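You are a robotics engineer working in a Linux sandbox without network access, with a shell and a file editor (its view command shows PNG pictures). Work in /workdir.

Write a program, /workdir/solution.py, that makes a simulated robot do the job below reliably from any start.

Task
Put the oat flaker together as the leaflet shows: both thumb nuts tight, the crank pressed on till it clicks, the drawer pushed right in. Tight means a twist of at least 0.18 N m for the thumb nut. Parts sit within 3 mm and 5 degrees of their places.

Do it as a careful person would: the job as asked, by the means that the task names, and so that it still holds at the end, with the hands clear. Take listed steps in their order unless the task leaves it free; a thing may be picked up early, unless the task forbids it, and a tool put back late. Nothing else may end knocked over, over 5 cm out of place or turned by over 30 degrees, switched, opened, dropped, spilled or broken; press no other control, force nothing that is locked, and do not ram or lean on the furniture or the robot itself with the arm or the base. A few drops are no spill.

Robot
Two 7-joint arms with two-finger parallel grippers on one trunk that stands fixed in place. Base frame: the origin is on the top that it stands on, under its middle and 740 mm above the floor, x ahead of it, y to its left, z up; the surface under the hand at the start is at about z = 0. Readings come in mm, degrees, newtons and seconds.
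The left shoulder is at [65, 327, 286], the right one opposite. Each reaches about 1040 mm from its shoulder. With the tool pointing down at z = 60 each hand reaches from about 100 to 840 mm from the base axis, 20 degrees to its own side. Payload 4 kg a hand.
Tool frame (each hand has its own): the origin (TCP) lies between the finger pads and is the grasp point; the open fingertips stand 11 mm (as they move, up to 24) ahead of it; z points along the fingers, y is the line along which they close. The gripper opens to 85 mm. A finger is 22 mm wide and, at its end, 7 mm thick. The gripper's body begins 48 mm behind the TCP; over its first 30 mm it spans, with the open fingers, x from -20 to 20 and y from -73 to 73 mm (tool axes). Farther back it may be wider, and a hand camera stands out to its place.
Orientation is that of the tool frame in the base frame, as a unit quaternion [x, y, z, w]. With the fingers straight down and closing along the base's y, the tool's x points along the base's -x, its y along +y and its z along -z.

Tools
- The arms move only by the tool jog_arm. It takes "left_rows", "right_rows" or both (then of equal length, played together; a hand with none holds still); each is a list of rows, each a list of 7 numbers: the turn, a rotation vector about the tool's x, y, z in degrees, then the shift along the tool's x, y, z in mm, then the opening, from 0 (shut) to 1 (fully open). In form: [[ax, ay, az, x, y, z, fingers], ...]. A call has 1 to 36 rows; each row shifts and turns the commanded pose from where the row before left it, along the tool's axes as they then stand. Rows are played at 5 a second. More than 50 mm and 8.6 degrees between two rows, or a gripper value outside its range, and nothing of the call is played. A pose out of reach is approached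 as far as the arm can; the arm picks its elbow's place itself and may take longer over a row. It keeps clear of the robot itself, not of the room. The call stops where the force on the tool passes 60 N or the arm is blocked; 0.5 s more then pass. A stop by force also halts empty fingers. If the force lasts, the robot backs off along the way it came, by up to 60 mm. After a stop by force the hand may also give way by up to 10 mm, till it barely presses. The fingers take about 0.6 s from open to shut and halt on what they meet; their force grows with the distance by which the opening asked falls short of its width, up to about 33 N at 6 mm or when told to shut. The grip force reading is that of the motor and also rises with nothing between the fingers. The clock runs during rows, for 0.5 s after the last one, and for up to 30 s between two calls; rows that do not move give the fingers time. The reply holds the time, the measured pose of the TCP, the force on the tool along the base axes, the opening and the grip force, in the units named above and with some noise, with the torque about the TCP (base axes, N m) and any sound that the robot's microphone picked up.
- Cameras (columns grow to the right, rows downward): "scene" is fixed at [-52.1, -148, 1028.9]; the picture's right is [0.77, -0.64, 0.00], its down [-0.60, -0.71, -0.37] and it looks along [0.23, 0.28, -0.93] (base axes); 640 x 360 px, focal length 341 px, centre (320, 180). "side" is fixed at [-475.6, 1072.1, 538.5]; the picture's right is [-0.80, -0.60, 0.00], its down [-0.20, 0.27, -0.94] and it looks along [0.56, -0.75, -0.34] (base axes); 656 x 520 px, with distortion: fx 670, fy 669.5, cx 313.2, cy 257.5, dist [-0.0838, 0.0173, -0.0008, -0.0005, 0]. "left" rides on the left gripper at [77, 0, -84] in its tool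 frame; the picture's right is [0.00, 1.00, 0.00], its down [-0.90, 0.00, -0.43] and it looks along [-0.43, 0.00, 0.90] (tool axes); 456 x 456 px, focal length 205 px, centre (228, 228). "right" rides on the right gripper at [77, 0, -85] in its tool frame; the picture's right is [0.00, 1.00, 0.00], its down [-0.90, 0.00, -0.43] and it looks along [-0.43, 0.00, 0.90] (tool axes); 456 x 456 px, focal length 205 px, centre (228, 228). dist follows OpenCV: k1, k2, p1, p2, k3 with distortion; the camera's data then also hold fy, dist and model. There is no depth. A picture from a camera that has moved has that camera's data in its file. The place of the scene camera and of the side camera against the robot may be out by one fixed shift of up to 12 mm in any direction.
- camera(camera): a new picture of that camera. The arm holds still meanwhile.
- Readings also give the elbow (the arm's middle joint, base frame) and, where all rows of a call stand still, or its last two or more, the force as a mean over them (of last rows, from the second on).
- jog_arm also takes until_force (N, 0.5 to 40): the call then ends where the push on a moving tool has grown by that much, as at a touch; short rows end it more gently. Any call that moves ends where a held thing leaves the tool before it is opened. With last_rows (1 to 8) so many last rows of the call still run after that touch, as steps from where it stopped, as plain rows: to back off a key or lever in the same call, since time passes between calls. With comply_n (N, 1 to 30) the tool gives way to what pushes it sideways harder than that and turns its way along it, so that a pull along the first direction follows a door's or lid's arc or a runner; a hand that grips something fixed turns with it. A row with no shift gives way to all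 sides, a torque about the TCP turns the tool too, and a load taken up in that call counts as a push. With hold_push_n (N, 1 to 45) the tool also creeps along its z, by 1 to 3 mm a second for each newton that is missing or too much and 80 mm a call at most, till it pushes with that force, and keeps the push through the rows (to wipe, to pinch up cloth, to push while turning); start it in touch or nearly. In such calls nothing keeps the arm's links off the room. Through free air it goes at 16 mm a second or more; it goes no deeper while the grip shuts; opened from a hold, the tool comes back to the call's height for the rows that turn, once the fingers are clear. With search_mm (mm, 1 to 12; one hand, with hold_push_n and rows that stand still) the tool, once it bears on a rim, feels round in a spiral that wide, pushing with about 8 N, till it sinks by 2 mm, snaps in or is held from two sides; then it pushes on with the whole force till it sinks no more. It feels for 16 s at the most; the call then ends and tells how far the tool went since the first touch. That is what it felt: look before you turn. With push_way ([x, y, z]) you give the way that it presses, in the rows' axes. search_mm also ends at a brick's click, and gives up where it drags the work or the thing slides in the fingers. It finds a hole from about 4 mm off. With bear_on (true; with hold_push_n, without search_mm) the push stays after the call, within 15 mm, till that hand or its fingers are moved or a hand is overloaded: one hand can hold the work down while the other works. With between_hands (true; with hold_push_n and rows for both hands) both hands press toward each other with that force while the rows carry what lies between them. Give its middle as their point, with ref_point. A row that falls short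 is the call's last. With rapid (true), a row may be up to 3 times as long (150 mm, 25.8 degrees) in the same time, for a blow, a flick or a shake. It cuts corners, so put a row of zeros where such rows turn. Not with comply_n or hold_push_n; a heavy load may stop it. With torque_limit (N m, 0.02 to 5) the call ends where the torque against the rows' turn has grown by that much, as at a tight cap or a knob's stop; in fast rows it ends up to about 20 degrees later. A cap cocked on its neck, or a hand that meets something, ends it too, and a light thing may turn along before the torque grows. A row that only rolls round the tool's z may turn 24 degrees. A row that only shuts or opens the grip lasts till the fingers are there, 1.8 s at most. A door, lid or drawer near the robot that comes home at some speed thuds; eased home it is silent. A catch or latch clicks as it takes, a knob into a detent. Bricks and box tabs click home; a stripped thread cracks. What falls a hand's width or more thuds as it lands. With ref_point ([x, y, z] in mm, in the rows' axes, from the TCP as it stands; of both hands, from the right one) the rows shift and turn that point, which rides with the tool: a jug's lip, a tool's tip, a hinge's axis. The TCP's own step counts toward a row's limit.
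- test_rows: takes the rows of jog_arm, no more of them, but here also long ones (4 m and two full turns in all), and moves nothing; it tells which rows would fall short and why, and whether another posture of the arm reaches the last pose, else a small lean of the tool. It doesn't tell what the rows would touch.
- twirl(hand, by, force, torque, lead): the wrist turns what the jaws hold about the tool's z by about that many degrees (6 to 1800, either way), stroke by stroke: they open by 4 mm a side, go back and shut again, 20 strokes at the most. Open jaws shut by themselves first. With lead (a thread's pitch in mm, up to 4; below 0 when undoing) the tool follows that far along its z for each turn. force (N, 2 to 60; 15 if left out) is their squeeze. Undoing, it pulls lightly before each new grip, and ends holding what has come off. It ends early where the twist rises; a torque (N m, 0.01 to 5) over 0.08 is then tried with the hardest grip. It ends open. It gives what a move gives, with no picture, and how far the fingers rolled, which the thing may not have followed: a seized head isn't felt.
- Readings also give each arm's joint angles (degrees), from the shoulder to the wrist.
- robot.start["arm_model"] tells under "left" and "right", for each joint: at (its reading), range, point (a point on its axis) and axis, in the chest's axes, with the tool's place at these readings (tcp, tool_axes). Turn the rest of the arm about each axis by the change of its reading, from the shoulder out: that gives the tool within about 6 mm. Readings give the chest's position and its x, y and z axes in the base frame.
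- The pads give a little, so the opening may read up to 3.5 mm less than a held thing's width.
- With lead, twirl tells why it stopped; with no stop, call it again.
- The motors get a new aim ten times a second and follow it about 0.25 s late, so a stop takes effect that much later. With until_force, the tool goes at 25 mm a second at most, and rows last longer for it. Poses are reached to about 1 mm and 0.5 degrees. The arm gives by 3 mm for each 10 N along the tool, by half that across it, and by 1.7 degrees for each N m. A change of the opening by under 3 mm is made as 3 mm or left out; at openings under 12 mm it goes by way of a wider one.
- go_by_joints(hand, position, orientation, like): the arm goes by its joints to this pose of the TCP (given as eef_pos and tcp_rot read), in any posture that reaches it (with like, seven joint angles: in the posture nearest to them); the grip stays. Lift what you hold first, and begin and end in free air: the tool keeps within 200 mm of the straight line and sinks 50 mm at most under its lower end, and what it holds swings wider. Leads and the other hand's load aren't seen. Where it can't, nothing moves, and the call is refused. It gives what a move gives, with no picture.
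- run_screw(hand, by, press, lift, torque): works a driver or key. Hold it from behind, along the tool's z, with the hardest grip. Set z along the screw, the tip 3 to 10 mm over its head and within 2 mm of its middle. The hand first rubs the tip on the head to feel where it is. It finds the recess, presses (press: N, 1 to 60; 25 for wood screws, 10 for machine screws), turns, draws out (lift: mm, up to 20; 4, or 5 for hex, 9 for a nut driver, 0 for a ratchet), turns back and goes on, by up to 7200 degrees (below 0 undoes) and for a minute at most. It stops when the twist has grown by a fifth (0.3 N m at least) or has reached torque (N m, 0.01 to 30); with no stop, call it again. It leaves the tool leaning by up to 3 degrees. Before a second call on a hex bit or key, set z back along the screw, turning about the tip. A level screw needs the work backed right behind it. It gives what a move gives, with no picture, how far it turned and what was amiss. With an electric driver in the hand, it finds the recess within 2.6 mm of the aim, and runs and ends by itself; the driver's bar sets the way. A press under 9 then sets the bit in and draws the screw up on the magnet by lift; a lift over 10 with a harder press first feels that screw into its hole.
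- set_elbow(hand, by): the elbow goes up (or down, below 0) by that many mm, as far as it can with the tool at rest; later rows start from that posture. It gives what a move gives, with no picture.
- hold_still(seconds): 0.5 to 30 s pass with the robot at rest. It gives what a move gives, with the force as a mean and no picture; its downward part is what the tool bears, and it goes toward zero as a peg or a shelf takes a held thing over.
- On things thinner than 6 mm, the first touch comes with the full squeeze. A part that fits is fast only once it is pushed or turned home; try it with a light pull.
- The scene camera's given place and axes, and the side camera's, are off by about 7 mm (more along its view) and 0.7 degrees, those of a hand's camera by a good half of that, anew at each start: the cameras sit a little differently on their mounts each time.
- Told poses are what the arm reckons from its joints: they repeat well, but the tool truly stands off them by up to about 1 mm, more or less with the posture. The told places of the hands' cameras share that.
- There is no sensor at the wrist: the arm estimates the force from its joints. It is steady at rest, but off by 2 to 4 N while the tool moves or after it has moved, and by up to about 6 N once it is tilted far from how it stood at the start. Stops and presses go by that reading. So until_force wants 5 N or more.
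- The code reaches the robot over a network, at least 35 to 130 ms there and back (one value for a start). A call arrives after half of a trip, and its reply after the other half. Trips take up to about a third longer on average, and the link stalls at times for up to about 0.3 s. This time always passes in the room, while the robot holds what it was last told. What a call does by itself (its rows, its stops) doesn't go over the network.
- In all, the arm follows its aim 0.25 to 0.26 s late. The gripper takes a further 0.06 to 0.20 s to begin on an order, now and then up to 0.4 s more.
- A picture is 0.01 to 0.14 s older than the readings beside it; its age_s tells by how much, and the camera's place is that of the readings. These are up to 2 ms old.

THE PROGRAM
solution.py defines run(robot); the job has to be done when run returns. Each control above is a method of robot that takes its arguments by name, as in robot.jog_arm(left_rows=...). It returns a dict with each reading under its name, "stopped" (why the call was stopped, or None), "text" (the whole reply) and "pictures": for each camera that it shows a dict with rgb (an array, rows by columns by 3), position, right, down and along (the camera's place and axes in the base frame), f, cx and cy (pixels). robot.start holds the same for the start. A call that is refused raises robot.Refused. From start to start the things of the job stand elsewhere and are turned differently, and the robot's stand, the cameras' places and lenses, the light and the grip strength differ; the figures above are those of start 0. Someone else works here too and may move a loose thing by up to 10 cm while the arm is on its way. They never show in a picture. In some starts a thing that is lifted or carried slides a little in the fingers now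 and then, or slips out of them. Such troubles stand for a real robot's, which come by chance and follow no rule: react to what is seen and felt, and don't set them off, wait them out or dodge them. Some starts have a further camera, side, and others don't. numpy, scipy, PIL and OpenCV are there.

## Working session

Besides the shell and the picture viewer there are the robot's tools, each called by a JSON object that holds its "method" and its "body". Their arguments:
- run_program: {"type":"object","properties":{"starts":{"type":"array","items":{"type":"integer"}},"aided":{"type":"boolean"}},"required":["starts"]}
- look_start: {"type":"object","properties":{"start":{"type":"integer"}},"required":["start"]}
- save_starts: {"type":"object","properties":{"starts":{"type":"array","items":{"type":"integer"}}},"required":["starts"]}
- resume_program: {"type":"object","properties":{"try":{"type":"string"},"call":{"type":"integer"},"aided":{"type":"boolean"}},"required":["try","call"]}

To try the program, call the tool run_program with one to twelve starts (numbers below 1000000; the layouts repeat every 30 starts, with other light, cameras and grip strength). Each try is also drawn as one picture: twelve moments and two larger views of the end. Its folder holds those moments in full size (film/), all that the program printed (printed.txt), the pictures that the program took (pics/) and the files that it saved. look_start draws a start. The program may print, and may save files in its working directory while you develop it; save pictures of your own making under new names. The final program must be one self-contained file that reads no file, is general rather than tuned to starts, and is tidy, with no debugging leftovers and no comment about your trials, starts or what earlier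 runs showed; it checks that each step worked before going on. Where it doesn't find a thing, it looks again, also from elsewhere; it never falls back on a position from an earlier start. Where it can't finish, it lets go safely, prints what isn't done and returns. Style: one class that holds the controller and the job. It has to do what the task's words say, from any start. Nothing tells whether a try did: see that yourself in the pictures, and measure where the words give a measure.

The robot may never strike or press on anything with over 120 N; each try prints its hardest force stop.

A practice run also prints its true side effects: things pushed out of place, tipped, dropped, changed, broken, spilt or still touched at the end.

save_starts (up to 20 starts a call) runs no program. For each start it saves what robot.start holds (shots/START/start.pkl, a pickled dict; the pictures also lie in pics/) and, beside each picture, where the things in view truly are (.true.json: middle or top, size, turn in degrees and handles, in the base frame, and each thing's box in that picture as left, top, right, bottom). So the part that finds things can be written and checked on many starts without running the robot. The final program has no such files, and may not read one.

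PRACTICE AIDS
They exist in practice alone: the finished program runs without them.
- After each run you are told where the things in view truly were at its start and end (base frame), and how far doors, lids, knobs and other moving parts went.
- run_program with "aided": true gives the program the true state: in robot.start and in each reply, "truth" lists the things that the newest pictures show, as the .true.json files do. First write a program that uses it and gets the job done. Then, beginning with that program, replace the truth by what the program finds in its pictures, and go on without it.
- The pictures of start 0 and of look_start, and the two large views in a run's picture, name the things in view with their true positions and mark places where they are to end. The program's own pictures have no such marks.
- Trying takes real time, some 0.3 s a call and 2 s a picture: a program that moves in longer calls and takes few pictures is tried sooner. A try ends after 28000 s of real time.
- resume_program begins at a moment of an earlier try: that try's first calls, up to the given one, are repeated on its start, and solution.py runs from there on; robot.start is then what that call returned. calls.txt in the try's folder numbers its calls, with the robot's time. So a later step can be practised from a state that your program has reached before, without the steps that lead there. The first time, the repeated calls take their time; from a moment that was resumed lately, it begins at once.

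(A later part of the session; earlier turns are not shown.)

```bash
cd /workdir && ls && wc -l src/*.py tail_*.py && cat build.sh
```

```text
__pycache__
b1.py
base.py
build.sh
bundle.py
dev.py
geofit.py
geofit2.py
meas.py
mont.py
ov.py
pics
pk.py
runs
shots
solution.py
src
start0
t1.py
t2.py
t3.py
tail_aided.py
tail_common.py
tail_survey.py
tmp
  205 src/a_geo.py
  270 src/b_parts.py
  199 src/c_vis.py
   67 src/d_find.py
  518 src/f_job.py
   44 tail_aided.py
   48 tail_common.py
   12 tail_survey.py
 1363 total
#!/bin/bash
cd /workdir; cat src/[a-f]_*.py tail_common.py $1 > solution.py; python -m py_compile solution.py
```

```bash
cd /workdir && cat src/a_geo.py src/b_parts.py
```

```text
"""Puts the oat flaker together: rollers, bearing blocks, cover, nuts, hopper, crank, drawer.

Lengths are in mm and angles in degrees.  A pose is a 4 x 4 matrix in the base frame.
"""
import itertools
from types import SimpleNamespace as Rec

import cv2
import numpy as np
from scipy.spatial import ConvexHull
from scipy.spatial.transform import Rotation

X, Y, Z = np.eye(3)


# ---------------------------------------------------------------- poses

def unit(v):
    return v / (np.linalg.norm(v, axis=-1, keepdims=True) + 1e-12)


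def turn(axis, angle):
    return cv2.Rodrigues(np.radians(angle) * np.asarray(axis, float))[0]


def pose(p=(0, 0, 0), R=None):
    T = np.eye(4)
    T[:3, 3] = p
    if R is not None:
        T[:3, :3] = R
    return T


def spin(axis, angle):
    return pose(R=turn(axis, angle))


def inv(T):
    return pose(-T[:3, 3] @ T[:3, :3], T[:3, :3].T)


def place(T, points):
    return np.asarray(points, float) @ T[:3, :3].T + T[:3, 3]


def shifted(T, by):
    return pose(T[:3, 3] + by, T[:3, :3])


def rotvec(R):
    return Rotation.from_matrix(R).as_rotvec(degrees=True)


def gap(A, B):
    """Shift and turn (base axes) that take pose A to pose B."""
    return np.r_[B[:3, 3] - A[:3, 3], rotvec(B[:3, :3] @ A[:3, :3].T)]


def nudged(T, step):
    return pose(T[:3, 3] + step[:3], turn(step[3:6], 1) @ T[:3, :3])


def apart(A, B):
    step = gap(A, B)
    return np.linalg.norm(step[:3]), np.linalg.norm(step[3:])


def between(A, B, step, twist):
    """Poses on the straight way from A to B, at most so many mm and degrees apart."""
    move = gap(A, B)
    count = int(max(np.linalg.norm(move[:3]) / step, np.linalg.norm(move[3:]) / twist)) + 1
    return [nudged(A, move * (i + 1) / count) for i in range(count)]


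def sweep(A, B, swing):
    """Poses from A to B, both included, turning about the upright the way round nearest to swing."""
    whole = B[:3, :3] @ A[:3, :3].T
    yaw = np.degrees(np.arctan2(whole[1, 0] - whole[0, 1], whole[0, 0] + whole[1, 1]))
    yaw += 360 * round((swing - yaw) / 360)
    move = gap(A, pose(B[:3, 3], turn(Z, -yaw) @ B[:3, :3]))
    count = int(max(np.linalg.norm(move[:3]) / 24, (abs(yaw) + np.linalg.norm(move[3:])) / 8)) + 1
    return [nudged(nudged(A, move * t), np.r_[0, 0, 0, 0, 0, yaw * t]) for t in np.linspace(0, 1, count + 1)]


def raised(T, height):
    return shifted(T, (height - T[2, 3]) * Z)


def heading(v):
    return np.degrees(np.arctan2(v[1], v[0]))


def angle_between(a, b):
    return np.degrees(np.arccos(np.clip(unit(a) @ unit(b), -1, 1)))


# ---------------------------------------------------------------- shapes

def box(xs, ys, zs):
    return np.array(list(itertools.product(xs, ys, zs)), float)


def prism(xs, outline_yz):
    return np.array([(x, y, z) for x in xs for y, z in outline_yz], float)


def circle(centre, axis, radius, count):
    """Points and tangents of a circle."""
    a = unit(np.cross(axis, (0.0, 1.0, 0.001)))
    b = np.cross(axis, a)
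    t = np.linspace(0, 2 * np.pi, count, endpoint=False)[:, None]
    return centre + radius * (np.cos(t) * a + np.sin(t) * b), np.cos(t) * b - np.sin(t) * a


def faces(corners):
    planes = ConvexHull(corners).equations
    return planes[np.sort(np.unique(planes.round(2) + 0.0, axis=0, return_index=True)[1])]


def convex_set(solids):
    planes = [faces(s) for s in solids]
    return Rec(planes=np.vstack(planes).astype(np.float32),
               first=np.cumsum([0] + [len(p) for p in planes[:-1]]))


def clearance(body, points):
    """About how far each point lies outside a set of convex solids; below 0 is inside."""
    side = points.astype(np.float32) @ body.planes[:, :3].T + body.planes[:, 3]
    return np.maximum.reduceat(side, body.first, axis=-1).min(-1)


def hidden(body, points, eye, shrink=0.05):
    """Which points a set of convex solids hides from the eye."""
    normals, offsets = body.planes[:, :3].T, body.planes[:, 3] + np.float32(shrink)
    near = points.astype(np.float32) @ normals + offsets
    fall = near - (eye.astype(np.float32) @ normals + offsets)
    t = near / np.where(abs(fall) < 1e-6, np.float32(1e-6), fall)
    enter = np.maximum.reduceat(np.where(fall > -1e-6, t, 0), body.first, axis=1)
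    leave = np.minimum.reduceat(np.where(fall > -1e-6, 1, t), body.first, axis=1)
    return (np.maximum(enter, 0) < np.minimum(leave, 1)).any(1)


def shape(solids=(), turned=(), holes=(), unseen=(), step=2.5):
    """A part made of convex solids and turned bodies (origin, axis, [(along, radius), ...]).

    holes are rims (centre, axis, radius); unseen solids hide things but give no edges.
    """
    points, tangents, cones = [], [], []
    for corners in solids:
        planes = faces(corners)
        on = abs(corners @ planes[:, :3].T + planes[:, 3]) < 0.02
        for i, j in itertools.combinations(range(len(corners)), 2):
            if (on[i] & on[j]).sum() >= 2:
                run = corners[j] - corners[i]
                count = int(np.linalg.norm(run) / step + 0.63) or 1
                points.append(corners[i] + (np.arange(count)[:, None] + 0.5) / count * run)
                tangents.append(np.tile(unit(run), (count, 1)))
    drums = []
    rims = list(holes)
    for origin, axis, profile in turned:
        rims += [(np.add(origin, s * axis), axis, r) for s, r in profile]
        for (s0, r0), (s1, r1) in zip(profile, profile[1:]):
            if abs(s1 - s0) > 0.2:
                ends = np.add(origin, s0 * axis), np.add(origin, s1 * axis)
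                cones.append((ends[0], ends[1], r0, r1))
                drums.append(np.vstack([circle(ends[0], axis, r0, 16)[0],
                                        circle(ends[1], axis, r1, 16)[0]]))
    body = convex_set([*solids, *drums, *unseen])
    if points:
        p, t = np.vstack(points), np.vstack(tangents)
        a = unit(np.cross(t, (0.31, 0.53, 0.79)))
        w = np.linspace(0, 2 * np.pi, 24, endpoint=False)[:, None, None]
        around = p + 0.3 * (np.cos(w) * a + np.sin(w) * np.cross(t, a))
        filled = (clearance(body, around) < 0).sum(0)
        crease = (abs(filled - 12) > 1) & (filled < 23)
        points, tangents = [p[crease]], [t[crease]]
    for centre, axis, radius in rims:
        p, t = circle(np.asarray(centre, float), axis, radius, max(14, int(6.3 * radius / step)))
        points.append(p)
        tangents.append(t)
    return Rec(body=body, points=np.vstack(points), tangents=np.vstack(tangents), cones=cones,
               corners=np.vstack([*solids, *drums, *unseen]), step=step)


def outline(form, eye):
    """The points and tangents of the edges and contours seen from the eye (part's frame)."""
    points, tangents = [form.points], [form.tangents]
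    for a, b, r0, r1 in form.cones:
        length = np.linalg.norm(b - a)
        axis = (b - a) / length
        along = (eye - a) @ axis
        out = eye - a - along * axis
        cosine = (r0 + (r1 - r0) * along / length) / (np.linalg.norm(out) + 1e-9)
        count = int(length / form.step + 0.13)
        if abs(cosine) < 0.97 and count:
            for side in (-1, 1):
                way = cosine * unit(out) + side * np.sqrt(1 - cosine ** 2) * np.cross(axis, unit(out))
                run = b + r1 * way - a - r0 * way
                points.append(a + r0 * way + (np.arange(count)[:, None] + 0.5) / count * run)
                tangents.append(np.tile(unit(run), (count, 1)))
    points, tangents = np.vstack(points), np.vstack(tangents)
    seen = ~hidden(form.body, points, eye)
    return points[seen], tangents[seen]


# ---------------------------------------------------------------- the things of the job
# The flaker's own frame stands on the table midway between the studs: x points to the crank's
# side, y to the back.  Each part is modelled the way round that it is fitted.

CHEEK_TOP, AXLE_HEIGHT, SLOT_Y, STUD_X, STUD_TOP, BASE_TOP = 122.0, 100.0, 18.5, 42.0, 155.0, 14.0
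BOARD_TOP = 8.0


def frame_shape():
    front = [(-45, 14), (-22.7, 14), (-22.7, 118.7), (-24.7, 122), (-37, 122), (-45, 114)]
    back = [(51, 14), (22.7, 14), (22.7, 118.7), (24.7, 122), (39, 122), (51, 110)]
    closed = [(51, 14), (51, 110), (39, 122)]
    solids = [prism((-57, -51), closed + [(-37, 122), (-45, 114), (-45, 14)]),
              prism((51, 57), closed + [(-14.3, 122), (-14.3, 14)]),
              box((-33, 33), (45, 51), (14, 74))]
    for inner, outer, through in ((-33, -51, -51), (33, 51, 57)):
        solids += [prism((inner, through), front), prism((inner, outer), back),
                   box((inner, outer), (-14.3, 14.3), (14, 122)),
                   box((inner, through), (-22.7, -14.3), (14, 96.3)),
                   box((inner, outer), (14.3, 22.7), (14, 96.3))]
    studs = [((x, 0, 0), Z, [(CHEEK_TOP, 4), (STUD_TOP, 4)]) for x in (-STUD_X, STUD_X)]
    return shape(solids, studs, unseen=[box((-75, 75), (-100, 60), (0, BASE_TOP))])


def roller_shape(right_end):
    profile = [(-49.3, 3.5), (-30.5, 3.5), (-30.5, 18), (30.5, 18), (30.5, 3.5)] + right_end
    return shape(turned=[((0, 0, 0), X, profile)], step=2)


def drawer_shape():
    solids = [box((-31, 31), (-47.5, 47.5), (0, 4))]
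    for s in (-1, 1):
        solids += [box((26 * s, 31 * s), (-47.5, 47.5), (0, 46)), box((-31, 31), (42.5 * s, 47.5 * s), (0, 46))]
    return shape(solids, [((0, -47.5, 27.5), -Y, [(0, 3.5), (10, 3.5), (10, 8.8), (19.7, 8.8)])])


def board_shape():
    solids = [box((-110, 110), (-100, 100), (0, BOARD_TOP - 0.6))]
    for s in (-1, 1):
        solids += [box((104 * s, 110 * s), (-100, 100), (0, BOARD_TOP)), box((-110, 110), (94 * s, 100 * s), (0, BOARD_TOP))]
    return shape(solids, step=8)


SHAPES = {
    "leaflet": shape([prism((-210, 210), [(-96, 0), (-95, 0), (96, 264), (95, 264)])], step=10,
                     unseen=[prism((-208, 208), [(-92, 0), (96, 0), (96, 258)])]),
    "rough frame": shape([box((-75, 75), (-100, 60), (0, BASE_TOP - 1)), box((-33, 33), (45, 51), (BASE_TOP, 74))]
                         + [prism((33 * s, 57 * s), [(-45, 14), (-45, 114), (-37, 122), (39, 122), (51, 110), (51, 14)])
                            for s in (-1, 1)], step=5),
    "collar": shape(turned=[((0, 0, 0), X, [(58.8, 3.5), (58.8, 7), (61.7, 7), (61.7, 3.5), (77.2, 3.5)])], step=1.5),
    "board": board_shape(),
    "frame": frame_shape(),
    "short roller": roller_shape([(49.3, 3.5)]),
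    "long roller": roller_shape([(58.8, 3.5), (58.8, 7), (61.7, 7), (61.7, 3.5), (77.2, 3.5)]),
    "block": shape([box((-9, 9), (-34, 34), (0, 12)), box((-7, 7), (14.7, 22.3), (-17.5, 0)),
                    box((-7, 7), (-22.3, -14.7), (-17.5, 0))],
                   holes=[((0, 0, z), Z, 4.4) for z in (0, 12)], step=1.7),
    "cover": shape([box((-57, 57), (-26, 26), (0, 6))],
                   holes=[((x, 0, z), Z, r) for x, r in ((-STUD_X, 4.4), (0, 13.2), (STUD_X, 4.4)) for z in (0, 6)],
                   step=2),
    "nut": shape(turned=[((0, 0, 0), Z, [(0, 8), (5, 8), (5, 14), (17, 14)])],
                 holes=[((0, 0, z), Z, 3.9) for z in (0, 17)], step=1.2),
    "hopper": shape(turned=[((0, 0, 0), Z, [(0, 12), (7, 12), (7, 18.8), (10, 18.8), (10, 16.6), (46, 29), (78, 29)])],
                    holes=[((0, 0, 78), Z, 27.3)], step=2),
    "crank": shape([box((17, 22), (-6.5, 6.5), (-65, 0))],
                   [((0, 0, 0), X, [(0, 10.8), (22, 10.8)]),
                    ((0, 0, -60), X, [(22, 7), (26, 11.3), (61.5, 11.3), (66, 7)])],
                   holes=[((0, 0, 0), X, 4.1)], step=1.5),
    "drawer": drawer_shape(),
}


def rest(axis=X, angle=0, period=360, rank=0):
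    """A way to lie on a level top.  It looks the same after period degrees about the upright,
    and rank tells how often the part has to be turned over before it can be fitted."""
    return Rec(pose=spin(axis, angle), period=period, rank=rank)


RESTS = {
    "leaflet": [rest()], "board": [rest(period=180)], "rough frame": [rest()],
    "short roller": [rest(period=180)], "long roller": [rest()], "cover": [rest(period=180)],
    "block": [rest(period=180), rest(Y, 90, rank=1), rest(X, 90, rank=1), rest(Y, 180, 180, rank=2)],
    "nut": [rest(period=1), rest(X, 90, rank=1), rest(X, 180, 1, rank=2)],
    "hopper": [rest(period=1), rest(X, 76, rank=1), rest(X, 90, rank=1), rest(X, 180, 1, rank=2)],
    "crank": [rest(X, 90), rest(X, -90)],
    "drawer": [rest(), rest(X, -90, rank=1), rest(Y, 90, rank=2), rest(Y, -90, rank=2), rest(Y, 180, rank=2)],
}


def corners(kind, T):
    return place(T, SHAPES[kind].corners)


def middle(kind, T):
    return place(T, (SHAPES[kind].corners.min(0) + SHAPES[kind].corners.max(0)) / 2)


def radius(kind):
    return np.linalg.norm(SHAPES[kind].corners - middle(kind, np.eye(4)), axis=1).max()


def resting(kind, lie, spot, yaw):
    """The pose of a part that lies in a given way with its middle over a spot on a level top."""
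    T = spin(Z, yaw) @ lie.pose
    return shifted(T, spot - np.r_[middle(kind, T)[:2], corners(kind, T)[:, 2].min()])


# ---------------------------------------------------------------- the robot's own shape

FULL_OPENING = 85.3


def fingertip(opening):
    """How far the fingertips stand ahead of the TCP."""
    return np.sqrt(57.15 ** 2 - (min(opening, 85.0) / 2 - 5) ** 2) - 32.5


def gripper_solids(opening):
    """Pads, knuckles and links of both fingers, then palm, body, wrist and camera (tool frame)."""
    half, tip = opening / 2, fingertip(opening)
    solids = []
    for s in (-1, 1):
        for width, corners in (
                (11, [(half, tip), (half + 7, tip), (half + 9.5, tip - 20), (half + 12, tip - 38), (half, tip - 38)]),
                (14, [(half + 1, tip - 38), (half + 16, tip - 34), (half + 31, tip - 48), (half + 1, tip - 52)]),
                (20, [(half + 2, tip - 46), (half + 31, tip - 46), (half / 2.5 + 56, -70), (8, -84), (5, -70)])):
            solids.append(prism((-width, width), [(s * y, z) for y, z in corners]))
    return solids + [box((-20, 20), (-38, 38), (-80, -48)), box((-38, 38), (-42, 42), (-145, -72)),
                     box((-48, 75), (-48, 48), (-200, -145)), box((38, 100), (-24, 24), (-118, -74))]


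def skin(solids, spacing):
    """Points all over the solids' edges and face diagonals."""
    points = []
    for corners in solids:
        for a, b in itertools.combinations(corners, 2):
            points.append(np.linspace(a, b, int(np.linalg.norm(b - a) / spacing) + 2))
    points = np.vstack(points)
    return points[np.unique((points / (0.5 * spacing)).round(), axis=0, return_index=True)[1]]


UPPER_ARM, FOREARM, WRIST_TO_TCP = 420.8, 314.3, 309.5
SWIVELS = np.radians(np.arange(-75, 76, 7.5))
TRUNK = [((0, 0, 0), (0, 0, 150), 55), ((-30, 0, 170), (-330, 0, 950), 35)]


def zyz(R):
    """Both sets of z-y-z angles of each of several rotations."""
    first = np.arctan2(R[:, 1, 2], R[:, 0, 2])
    bend = np.arccos(np.clip(R[:, 2, 2], -1, 1))
    last = np.arctan2(R[:, 2, 1], -R[:, 2, 0])
    both = np.stack([np.c_[first, bend, last], np.c_[first + np.pi, -bend, last + np.pi]])
    return (np.degrees(both) + 180) % 360 - 180


def postures(arm, T):
    """Joint angles and elbow places that reach a tool pose, and the wrist's place."""
    wrist = T[:3, 3] - WRIST_TO_TCP * T[:3, 2]
    span = np.linalg.norm(wrist - arm.shoulder)
    if not 245 < span < UPPER_ARM + FOREARM - 12:
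        return np.zeros((0, 7)), np.zeros((0, 3)), wrist
    line = (wrist - arm.shoulder) / span
    aside = unit(np.cross(Z, line))
    along = (span ** 2 + UPPER_ARM ** 2 - FOREARM ** 2) / (2 * span)
    out = np.cos(SWIVELS)[:, None] * np.cross(line, aside) + np.sin(SWIVELS)[:, None] * aside
    elbows = arm.shoulder + along * line + np.sqrt(UPPER_ARM ** 2 - along ** 2) * out
    upper, lower = unit(elbows - arm.shoulder), unit(wrist - elbows)
    hinge = unit(np.cross(upper, lower))
    shoulder = zyz(np.stack([np.cross(hinge, upper), hinge, upper], axis=2))
    hand = zyz(np.stack([np.cross(hinge, lower), hinge, lower], axis=1) @ (T[:3, :3] * (-1, -1, 1)))
    bend = np.full((len(SWIVELS), 1), angle_between(upper[0], lower[0]))
    joints = np.vstack([np.hstack([s, bend, h]) for s in shoulder for h in hand])
    return joints * arm.signs, np.tile(elbows, (4, 1)), wrist


def line_distance(points, a, b):
    a, run = np.asarray(a, float), np.subtract(b, a)
    t = np.clip((points - a) @ run / (run @ run), 0, 1)
    return np.linalg.norm(points - a - t[..., None] * run, axis=-1)


# ---------------------------------------------------------------- ways to hold the parts

ROLLERS = ("short roller", "long roller")
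LEANS = (0, -10, 10, -20, 20, -30, 30, -36, 36, -45, 45, -54, 54, -60, 60)


def pinches(kind, T):
    """Where a part can be pinched: (middle, closing axis, width, depth for the fingertips, cost)."""
    def round_about(axis, middle, width, depth, cost=0.0, rolls=(0, -12, 12, -24, 24)):
        up = T[2, :3]
        if abs(axis @ up) > 0.8:
            first = unit(np.cross(axis, (0.0, 1.0, 0.001)))
            return [(middle, turn(axis, a) @ first, width, depth, cost) for a in range(0, 180, 15)]
        return [(middle, turn(axis, a) @ unit(np.cross(axis, up)), width, depth, cost + (a / 20) ** 2) for a in rolls]

    if kind in ROLLERS:
        return round_about(X, (0, 0, 0), 36, 8 if kind == "short roller" else 5)
    if kind == "block":
        return [((0, 0, 6), X, 18, 5, 0), ((0, 0, 6), Y, 68, 4.5, 1.5), ((0, 0, 6), Z, 12, 7, 1.5)]
    if kind == "cover":
        return [((0, 0, 3), Y, 52, 8, 0), ((0, 0, 3), Y, 52, 1.8, 2)]
    if kind == "nut":
        return round_about(Z, (0, 0, 11), 28, 6, rolls=(0,))
    if kind == "hopper":
        return round_about(Z, (0, 0, 63), 58, 12, rolls=(0,))
    if kind == "crank":
        return [((19.5, 0, -28), X, 5, 8, 0)]
    return [((0, -30, 32), X, 62, 10, 0)]


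def grasps(kind, T):
    """Tool poses that take a part lying at T, at various leans."""
    for middle, closing, width, depth, cost in pinches(kind, T):
        closing = T[:3, :3] @ closing
        if abs(closing[2]) > 0.45:
            continue
        down = unit(closing * closing[2] - Z)
        for y, lean in itertools.product((closing, -closing), LEANS):
            ahead = np.cross(y, down) * (1 if lean >= 0 else -1)
            c, s = np.cos(np.radians(lean)), np.sin(np.radians(abs(lean)))
            z = c * down + s * ahead
            tips = place(T, middle) + depth * down + 11 * ((c - c * c + s * s) * ahead - s * down)
            tool = pose(tips - fingertip(width) * z, np.c_[np.cross(y, z), y, z])
            yield Rec(tool=tool, width=width, lean=lean, opening=None,
                      cost=cost + (lean / (24 if lean < 0 else 16)) ** 2)




# ---------------------------------------------------------------- where the parts go

def seat(name, kind, at, depth, way=-Z, short=0.0, lean=46.0, feel=0.0):
    """A part's place in the frame, which it enters along way over so many mm.

    short: how far before its place it is let go; lean: the most that the tool may lean there;
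    feel: how widely to feel for the hole if it does not go in.
    """
    return Rec(name=name, kind=kind, pose=pose(at), depth=depth, way=way, short=short, lean=lean, feel=feel)


SEATS = [
    seat("short roller", "short roller", (0, SLOT_Y, AXLE_HEIGHT), 26),
    seat("long roller", "long roller", (0, -SLOT_Y, AXLE_HEIGHT), 26, short=16),
    seat("left block", "block", (-STUD_X, 0, CHEEK_TOP), 33, feel=2),
    seat("right block", "block", (STUD_X, 0, CHEEK_TOP), 33, feel=2),
    seat("cover", "cover", (0, 0, 134), 21, feel=2),
    seat("left nut", "nut", (-STUD_X, 0, 140), 15, short=13, lean=1, feel=2),
    seat("right nut", "nut", (STUD_X, 0, 140), 15, short=13, lean=1, feel=2),
    seat("hopper", "hopper", (0, 0, 133), 7, feel=3),
    seat("crank", "crank", (62, -SLOT_Y, AXLE_HEIGHT), 17, way=-X, short=4, feel=3),
    seat("drawer", "drawer", (0, -2.5, BASE_TOP), 90, way=Y, short=52),
]


def variants(kind):
    """The turns of a part on its seat that are just as good, each with a cost."""
    if kind == "short roller":
        return [(spin(X, a) @ spin(Z, b), 0) for a in range(0, 360, 12) for b in (0, 180)]
    if kind == "long roller":
        return [(spin(X, a), 0) for a in range(0, 360, 12)]
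    if kind == "block":
        return [(spin(Z, b), 0) for b in (0, 180)]
    if kind == "cover":
        return [(flip @ spin(Z, b), 0) for b in (0, 180) for flip in (np.eye(4), shifted(spin(X, 180), 6 * Z))]
    if kind in ("nut", "hopper"):
        return [(spin(Z, b), 0) for b in range(0, 360, 30)]
    if kind == "crank":
        return [(spin(X, a), abs(a) / 30) for a in range(-130, 131, 10)]
    return [(pose(2 * Z), 0)]
```

```bash
cd /workdir && cat src/c_vis.py src/d_find.py
```

```text
# ---------------------------------------------------------------- fitting shapes to pictures

def make_view(picture, mount=np.eye(4)):
    """A picture with its camera's pose, corrected by what is known of the camera's mount."""
    axes = np.array([picture["right"], picture["down"], picture["along"]]).T
    told = pose(picture["position"], Rotation.from_matrix(axes).as_matrix())
    image = picture["rgb"].astype(np.float32)
    free = np.zeros(image.shape[:2], bool)
    free[3:-3, 3:-3] = True
    return Rec(image=image, told=told, pose=told @ mount, f=picture["f"], free=free, field=None,
               centre=np.array([picture["cx"], picture["cy"]]) - 0.5)


def project(view, points):
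    """Pixel places and depths of base-frame points."""
    local = (points - view.pose[:3, 3]) @ view.pose[:3, :3]
    depth = np.maximum(local[..., 2], 1.0)
    return local[..., :2] / depth[..., None] * view.f + view.centre, depth


def sample(image, uv):
    uv = uv.astype(np.float32)
    return cv2.remap(image, uv[..., 0], uv[..., 1], cv2.INTER_LINEAR, borderMode=cv2.BORDER_REPLICATE)


def is_open(view, uv):
    """Which pixel places show the room rather than the gripper or nothing."""
    height, width = view.free.shape
    u = np.clip(uv[..., 0] + 0.5, 0, width - 1).astype(int)
    v = np.clip(uv[..., 1] + 0.5, 0, height - 1).astype(int)
    return view.free[v, u]


def edges_in_view(form, T, view, others=()):
    """A part's visible edge points with their pixel places and the normals in the picture."""
    eye = view.pose[:3, 3]
    points, tangents = outline(form, place(inv(T), eye))
    points, tangents = place(T, points), tangents @ T[:3, :3].T
    uv, depth = project(view, points)
    run = project(view, points + tangents)[0] - uv
    keep = is_open(view, uv) & (depth > 25) & (np.linalg.norm(run, axis=1) > 0.25 * view.f / depth)
    for other, where, shrink in others:
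        back = inv(where)
        keep[keep] = ~hidden(other.body, place(back, points[keep]), place(back, eye), shrink)
    return points[keep], uv[keep], unit(run[keep]) @ ((0, 1), (-1, 0))


def find_edges(view, uv, normals, reach):
    """How far along each normal the likeliest picture edge lies, and its strength (0 to 1)."""
    steps = np.arange(-np.ceil(2 * reach) - 3, np.ceil(2 * reach) + 3.5) / 2
    line = uv[:, None] + steps[:, None] * normals[:, None]
    side = 1.1 * normals[:, None, ::-1] * (1, -1)
    left, middle, right = (sample(view.image, line + k * side) for k in (-1, 0, 1))
    mean = (left + middle + right) / 3
    across = np.linalg.norm(mean[:, 2:] - mean[:, :-2], axis=2)
    along = np.linalg.norm(right - left, axis=2)[:, 1:-1] / 2.2
    before, peak, after = across[:, :-2], across[:, 1:-1], across[:, 2:]
    strength = (peak - along[:, 1:-1] - 2) / (mean[:, 2:-2].mean(2) + 25)
    strength = np.where((peak >= before) & (peak > after), np.maximum(strength, 0), 0)
    strength = strength / (strength + 0.12)
    offset = steps[2:-2] + 0.25 * (before - after) / np.minimum(before - 2 * peak + after, -1e-6)
    best = np.arange(len(uv)), np.argmax(strength * np.exp(-0.7 * (steps[2:-2] / reach) ** 2), 1)
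    return np.where(strength[best] > 0, offset[best], reach), strength[best]


def edge_terms(form, T, view, reach, others=()):
    """Edge offsets (px), strengths, and how a shift and turn of the part would change them."""
    points, uv, normals = edges_in_view(form, T, view, others)
    if len(points) < 3:
        return np.zeros(0), np.zeros(0), np.zeros((0, 6))
    offset, strength = find_edges(view, uv, normals, reach)
    depth = project(view, points)[1]
    slope = np.c_[normals * view.f, -((uv - view.centre) * normals).sum(1)] / depth[:, None]
    slope = slope @ view.pose[:3, :3].T
    return offset, strength, np.c_[slope, np.radians(np.cross(points - T[:3, 3], slope))]


def weights(offset, strength, reach):
    return strength / (1 + (offset / (0.3 * reach)) ** 2) ** 1.5


def fit(form, T, views, spread, reaches=(4, 3, 2, 1.5, 1.2), others=(), axes=np.eye(3)):
    """Refines a pose on the pictures' edges.

    spread tells how far the pose may be off along and about the given axes.  Returns the pose
    and the share of the part's edges that the pictures bear out.
    """
    frame = np.kron(np.eye(2), axes)
    prior = frame @ np.diag(np.asarray(spread, float) ** -2) @ frame.T
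    start = T
    for reach in reaches:
        terms = [edge_terms(form, T, view, reach, others) for view in views]
        offset, strength, slopes = (np.concatenate(t) for t in zip(*terms))
        if len(offset) < 12:
            return Rec(pose=start, score=0.0, count=len(offset))
        step = np.zeros(6)
        for _ in range(4):
            w = weights(offset - slopes @ step, strength, reach) / (0.4 * reach) ** 2
            step = np.linalg.solve(slopes.T * w @ slopes + prior,
                                   slopes.T * w @ offset + prior @ gap(T, start))
        T = nudged(T, step)
    near = np.exp(-((offset - slopes @ step) / 0.8) ** 2)
    return Rec(pose=T, score=float(np.mean(near * np.minimum(strength / 0.45, 1))), count=len(offset))


def edge_field(image):
    """Each pixel's edge as a vector at twice its angle, of a length between 0 and 1."""
    gx, gy = (cv2.Sobel(image, cv2.CV_32F, *d, ksize=3) / 8 for d in ((1, 0), (0, 1)))
    field = np.dstack([(gx * gx - gy * gy).sum(2), 2 * (gx * gy).sum(2)])
    floor = 0.06 * (cv2.blur(image.mean(2), (5, 5)) + 25)
    return field / (np.linalg.norm(field, axis=2) + floor ** 2)[..., None]


def match(form, T, views, steps, others=()):
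    """How well the pictures' edges fit the part after each of many small steps from T."""
    turns = Rotation.from_rotvec(steps[:, 3:], degrees=True).as_matrix()
    total, count = np.zeros(len(steps)), 0
    for view in views:
        points, _, normals = edges_in_view(form, T, view, others)
        every = len(points) // 160 + 1
        points, normals = points[::every], normals[::every]
        if len(points) < 5:
            continue
        if view.field is None:
            view.field = cv2.GaussianBlur(edge_field(view.image), (0, 0), 1.0) * view.free[..., None]
        moved = (points - T[:3, 3]) @ turns.transpose(0, 2, 1) + (T[:3, 3] + steps[:, :3])[:, None]
        doubled = np.c_[normals[:, 0] ** 2 - normals[:, 1] ** 2, 2 * normals.prod(1)]
        total += (sample(view.field, project(view, moved)[0]) * doubled).sum((1, 2))
        count += len(points)
    return total / max(count, 1)


def grid(*ranges):
    return np.array(list(itertools.product(*ranges)), float)


def peaks(steps, scores, count, spacing):
    """The best of the steps that lie at least so far apart."""
    scores, found = scores.copy(), []
    while len(found) < count and scores.max() > -np.inf:
        found.append(steps[np.argmax(scores)])
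        scores[np.linalg.norm(steps - found[-1], axis=1) < spacing] = -np.inf
    return found


def refine(form, T, views, spread, others=(), slack=6.0):
    """Like fit, for a standing part that may be off by slack (mm and degrees)."""
    shifts = np.linspace(-slack, slack, 2 * int(slack / 1.5) + 1)
    steps = grid(shifts, shifts, [0], [0], [0], np.linspace(-slack, slack, 2 * int(slack / 3) + 1))
    scores = match(form, T, views, steps, others)
    fits = [fit(form, nudged(T, step), views, spread, (3, 2, 1.5, 1.2, 1), others)
            for step in peaks(steps, scores, 2, 4)]
    return max(fits, key=lambda f: f.score)


def fit_in_hand(form, T, view, others=()):
    """Like fit, for a part that may have slid or pivoted between the finger pads."""
    axes = view.tool[:3, :3]
    slips = grid(np.arange(-8, 8.1), [0], np.arange(-6, 12.1), [0], np.arange(-20, 21, 2), [0])
    steps = slips @ np.kron(np.eye(2), axes.T)
    steps[:, :3] += np.radians(np.cross(steps[:, 3:], T[:3, 3] - view.tool[:3, 3]))
    scores = match(form, T, [view], steps, others)
    fits = [fit(form, nudged(T, step), [view], (1.5, 0.5, 1.5, 0.6, 3, 0.6), (2.5, 2, 1.5, 1.2, 1.2, 1), others, axes)
            for step in [np.zeros(6)] + peaks(steps, scores, 7, 3)]
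    return max(fits, key=lambda f: f.score - np.dot(apart(T, f.pose), (0.006, 0.003)))


def fit_mount(form, T, views):
    """The pose of a standing part and the offset of the camera that took the views, found together."""
    loose = [refine(form, T, [view], (6, 6, 6, 0.5, 0.5, 3), slack=15) for view in views]
    poses = [seen.pose for seen in loose]
    state = np.zeros(12)
    prior = np.array([30, 30, 0.7, 0.15, 0.15, 10, 6, 6, 8, 0.5, 0.5, 0.5]) ** -2.0
    play = np.diag(np.array([0.3, 0.3, 0.3, 0.06, 0.06, 0.06]) ** 2)
    for reach in (2, 1.5, 1.2, 1.2, 1):
        normal, right = np.diag(prior), -prior * state
        for i, view in enumerate(views):
            poses[i] = fit(form, poses[i], [view], (2, 2, 2, 1, 1, 1), (reach,)).pose
            offset, strength, slopes = edge_terms(form, poses[i], view, reach)
            information = slopes.T * weights(offset, strength, reach) @ slopes / 4 + 1e-6 * np.eye(6)
            trust = np.linalg.inv(np.linalg.inv(information) + play)

            def miss(s):
                camera = view.told @ nudged(np.eye(4), s[6:])
                return gap(nudged(T, s[:6]), camera @ inv(view.pose) @ poses[i])

            error = miss(state)
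            slope = np.array([miss(state + 0.01 * d) - error for d in np.eye(12)]).T / 0.01
            if reach < 2:
                trust = trust / (1 + error @ trust @ error / 12)
            normal += slope.T @ trust @ slope
            right -= slope.T @ trust @ error
        state += np.linalg.solve(normal, right)
    T, mount = nudged(T, state[:6]), nudged(np.eye(4), state[6:])
    for view in views:
        view.pose = view.told @ mount
    return T, mount, fit(form, T, views, [0.01] * 6, (1.2,)).score


# ---------------------------------------------------------------- finding things

def make_chart(views, low, high, cell):
    """A top-down chart of the room between two corners (x, y); its levels are drawn as needed."""
    size = tuple(int(n) for n in (np.subtract(high, low) / cell)[::-1])
    return Rec(views=views, low=np.array(low, float), cell=cell, size=size, levels={},
               images=[cv2.GaussianBlur(view.image, (0, 0), 0.2 * cell) for view in views])


def chart_level(chart, level):
    """The edges so many cells over the table, as far as the pictures agree on them; rows run along x."""
    if level not in chart.levels:
        to_room = np.array([[0, chart.cell, chart.low[0]], [chart.cell, 0, chart.low[1]], [0, 0, level * chart.cell], [0, 0, 1]])
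        columns, rows = np.arange(chart.size[0], dtype=np.float32), np.arange(chart.size[1], dtype=np.float32)[:, None]
        total, count = np.zeros((*chart.size[::-1], 2), np.float32), np.float32(0.3)
        for view, image in zip(chart.views, chart.images):
            lens = np.array([[view.f, 0, view.centre[0]], [0, view.f, view.centre[1]], [0, 0, 1]])
            H = lens @ (inv(view.pose) @ to_room)[:3]
            shown = cv2.warpPerspective(view.free.astype(np.uint8), H, chart.size, flags=cv2.WARP_INVERSE_MAP)
            depth = np.float32(H[2, 0]) * columns + np.float32(H[2, 1]) * rows + np.float32(H[2, 2])
            weight = (cv2.erode(shown, None) & (depth > 60)) * (400 / np.maximum(depth, 250)) ** 2
            if weight.any():
                flat = cv2.warpPerspective(image, H, chart.size, flags=cv2.WARP_INVERSE_MAP | cv2.INTER_LINEAR)
                total += edge_field(flat) * weight[..., None]
                count = count + weight
        field = cv2.GaussianBlur(total / (count + 0 * columns + 0 * rows)[..., None], (0, 0), 0.7)
        chart.levels[level] = cv2.split(field)
    return chart.levels[level]


def sightings(kind, lie, chart, floor, count=4):
    """The likeliest poses (score, pose) of a part that lies in a given way on a top at height floor."""
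    T = resting(kind, lie, np.array([0, 0, floor]), 0)
    points, tangents = outline(SHAPES[kind], place(inv(T), (1, 1, 3000)))
    points, tangents = place(T, points), tangents @ T[:3, :3].T
    level = np.flatnonzero(abs(tangents[:, 2]) < 0.85)
    level = level[np.linspace(0, len(level) - 1, min(len(level), 70)).astype(int)]
    points, doubled = points[level], 2 * np.radians([heading(t[[1, 0]]) + 90 for t in tangents[level]])
    lengthwise = np.cos(doubled) > 0
    reach = int(np.linalg.norm(points[:, :2], axis=1).max() / chart.cell) + 2
    levels = (points[:, 2] / chart.cell).round().astype(int)
    planes = {k: [np.pad(plane, reach) for plane in chart_level(chart, k)] for k in set(levels)}
    width, height = chart.size
    best, best_yaw = np.zeros((height, width), np.float32), np.zeros((height, width), np.float32)
    for yaw in np.arange(0, lie.period, min(15, 130 / reach)):
        cells = (place(spin(Z, yaw), points)[:, :2] / chart.cell).round().astype(int) + reach
        sums = np.zeros((2, height, width), np.float32)
        for (i, j), k, angle, group in zip(cells, levels, doubled - 2 * np.radians(yaw), lengthwise):
            for plane, share in zip(planes[k], (np.cos(angle), np.sin(angle))):
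                cv2.scaleAdd(plane[i:i + height, j:j + width], share, sums[int(group)], sums[int(group)])
        shares = np.maximum(sums, 0) / np.maximum([(~lengthwise).sum(), lengthwise.sum()], 1).astype(np.float32)[:, None, None]
        score = shares[0] + shares[1] if min(lengthwise.sum(), (~lengthwise).sum()) < 4 else 2 * np.sqrt(shares[0] * shares[1])
        best_yaw[score > best] = yaw
        best = np.maximum(best, score)
    found = []
    for _ in range(count):
        i, j = np.unravel_index(np.argmax(best), best.shape)
        spot = np.r_[chart.low + chart.cell * np.array([i, j]), floor]
        found.append((float(best[i, j]), resting(kind, lie, spot, best_yaw[i, j])))
        cv2.circle(best, (int(j), int(i)), reach // 2 + 2, 0, -1)
    return found


def nearest_views(views, point, count=5):
    """The closest of the views that show a point."""
    showing = [view for view in views if project(view, point)[1] > 60 and is_open(view, project(view, point)[0])]
    return sorted(showing, key=lambda view: np.linalg.norm(view.pose[:3, 3] - point))[:count]
```

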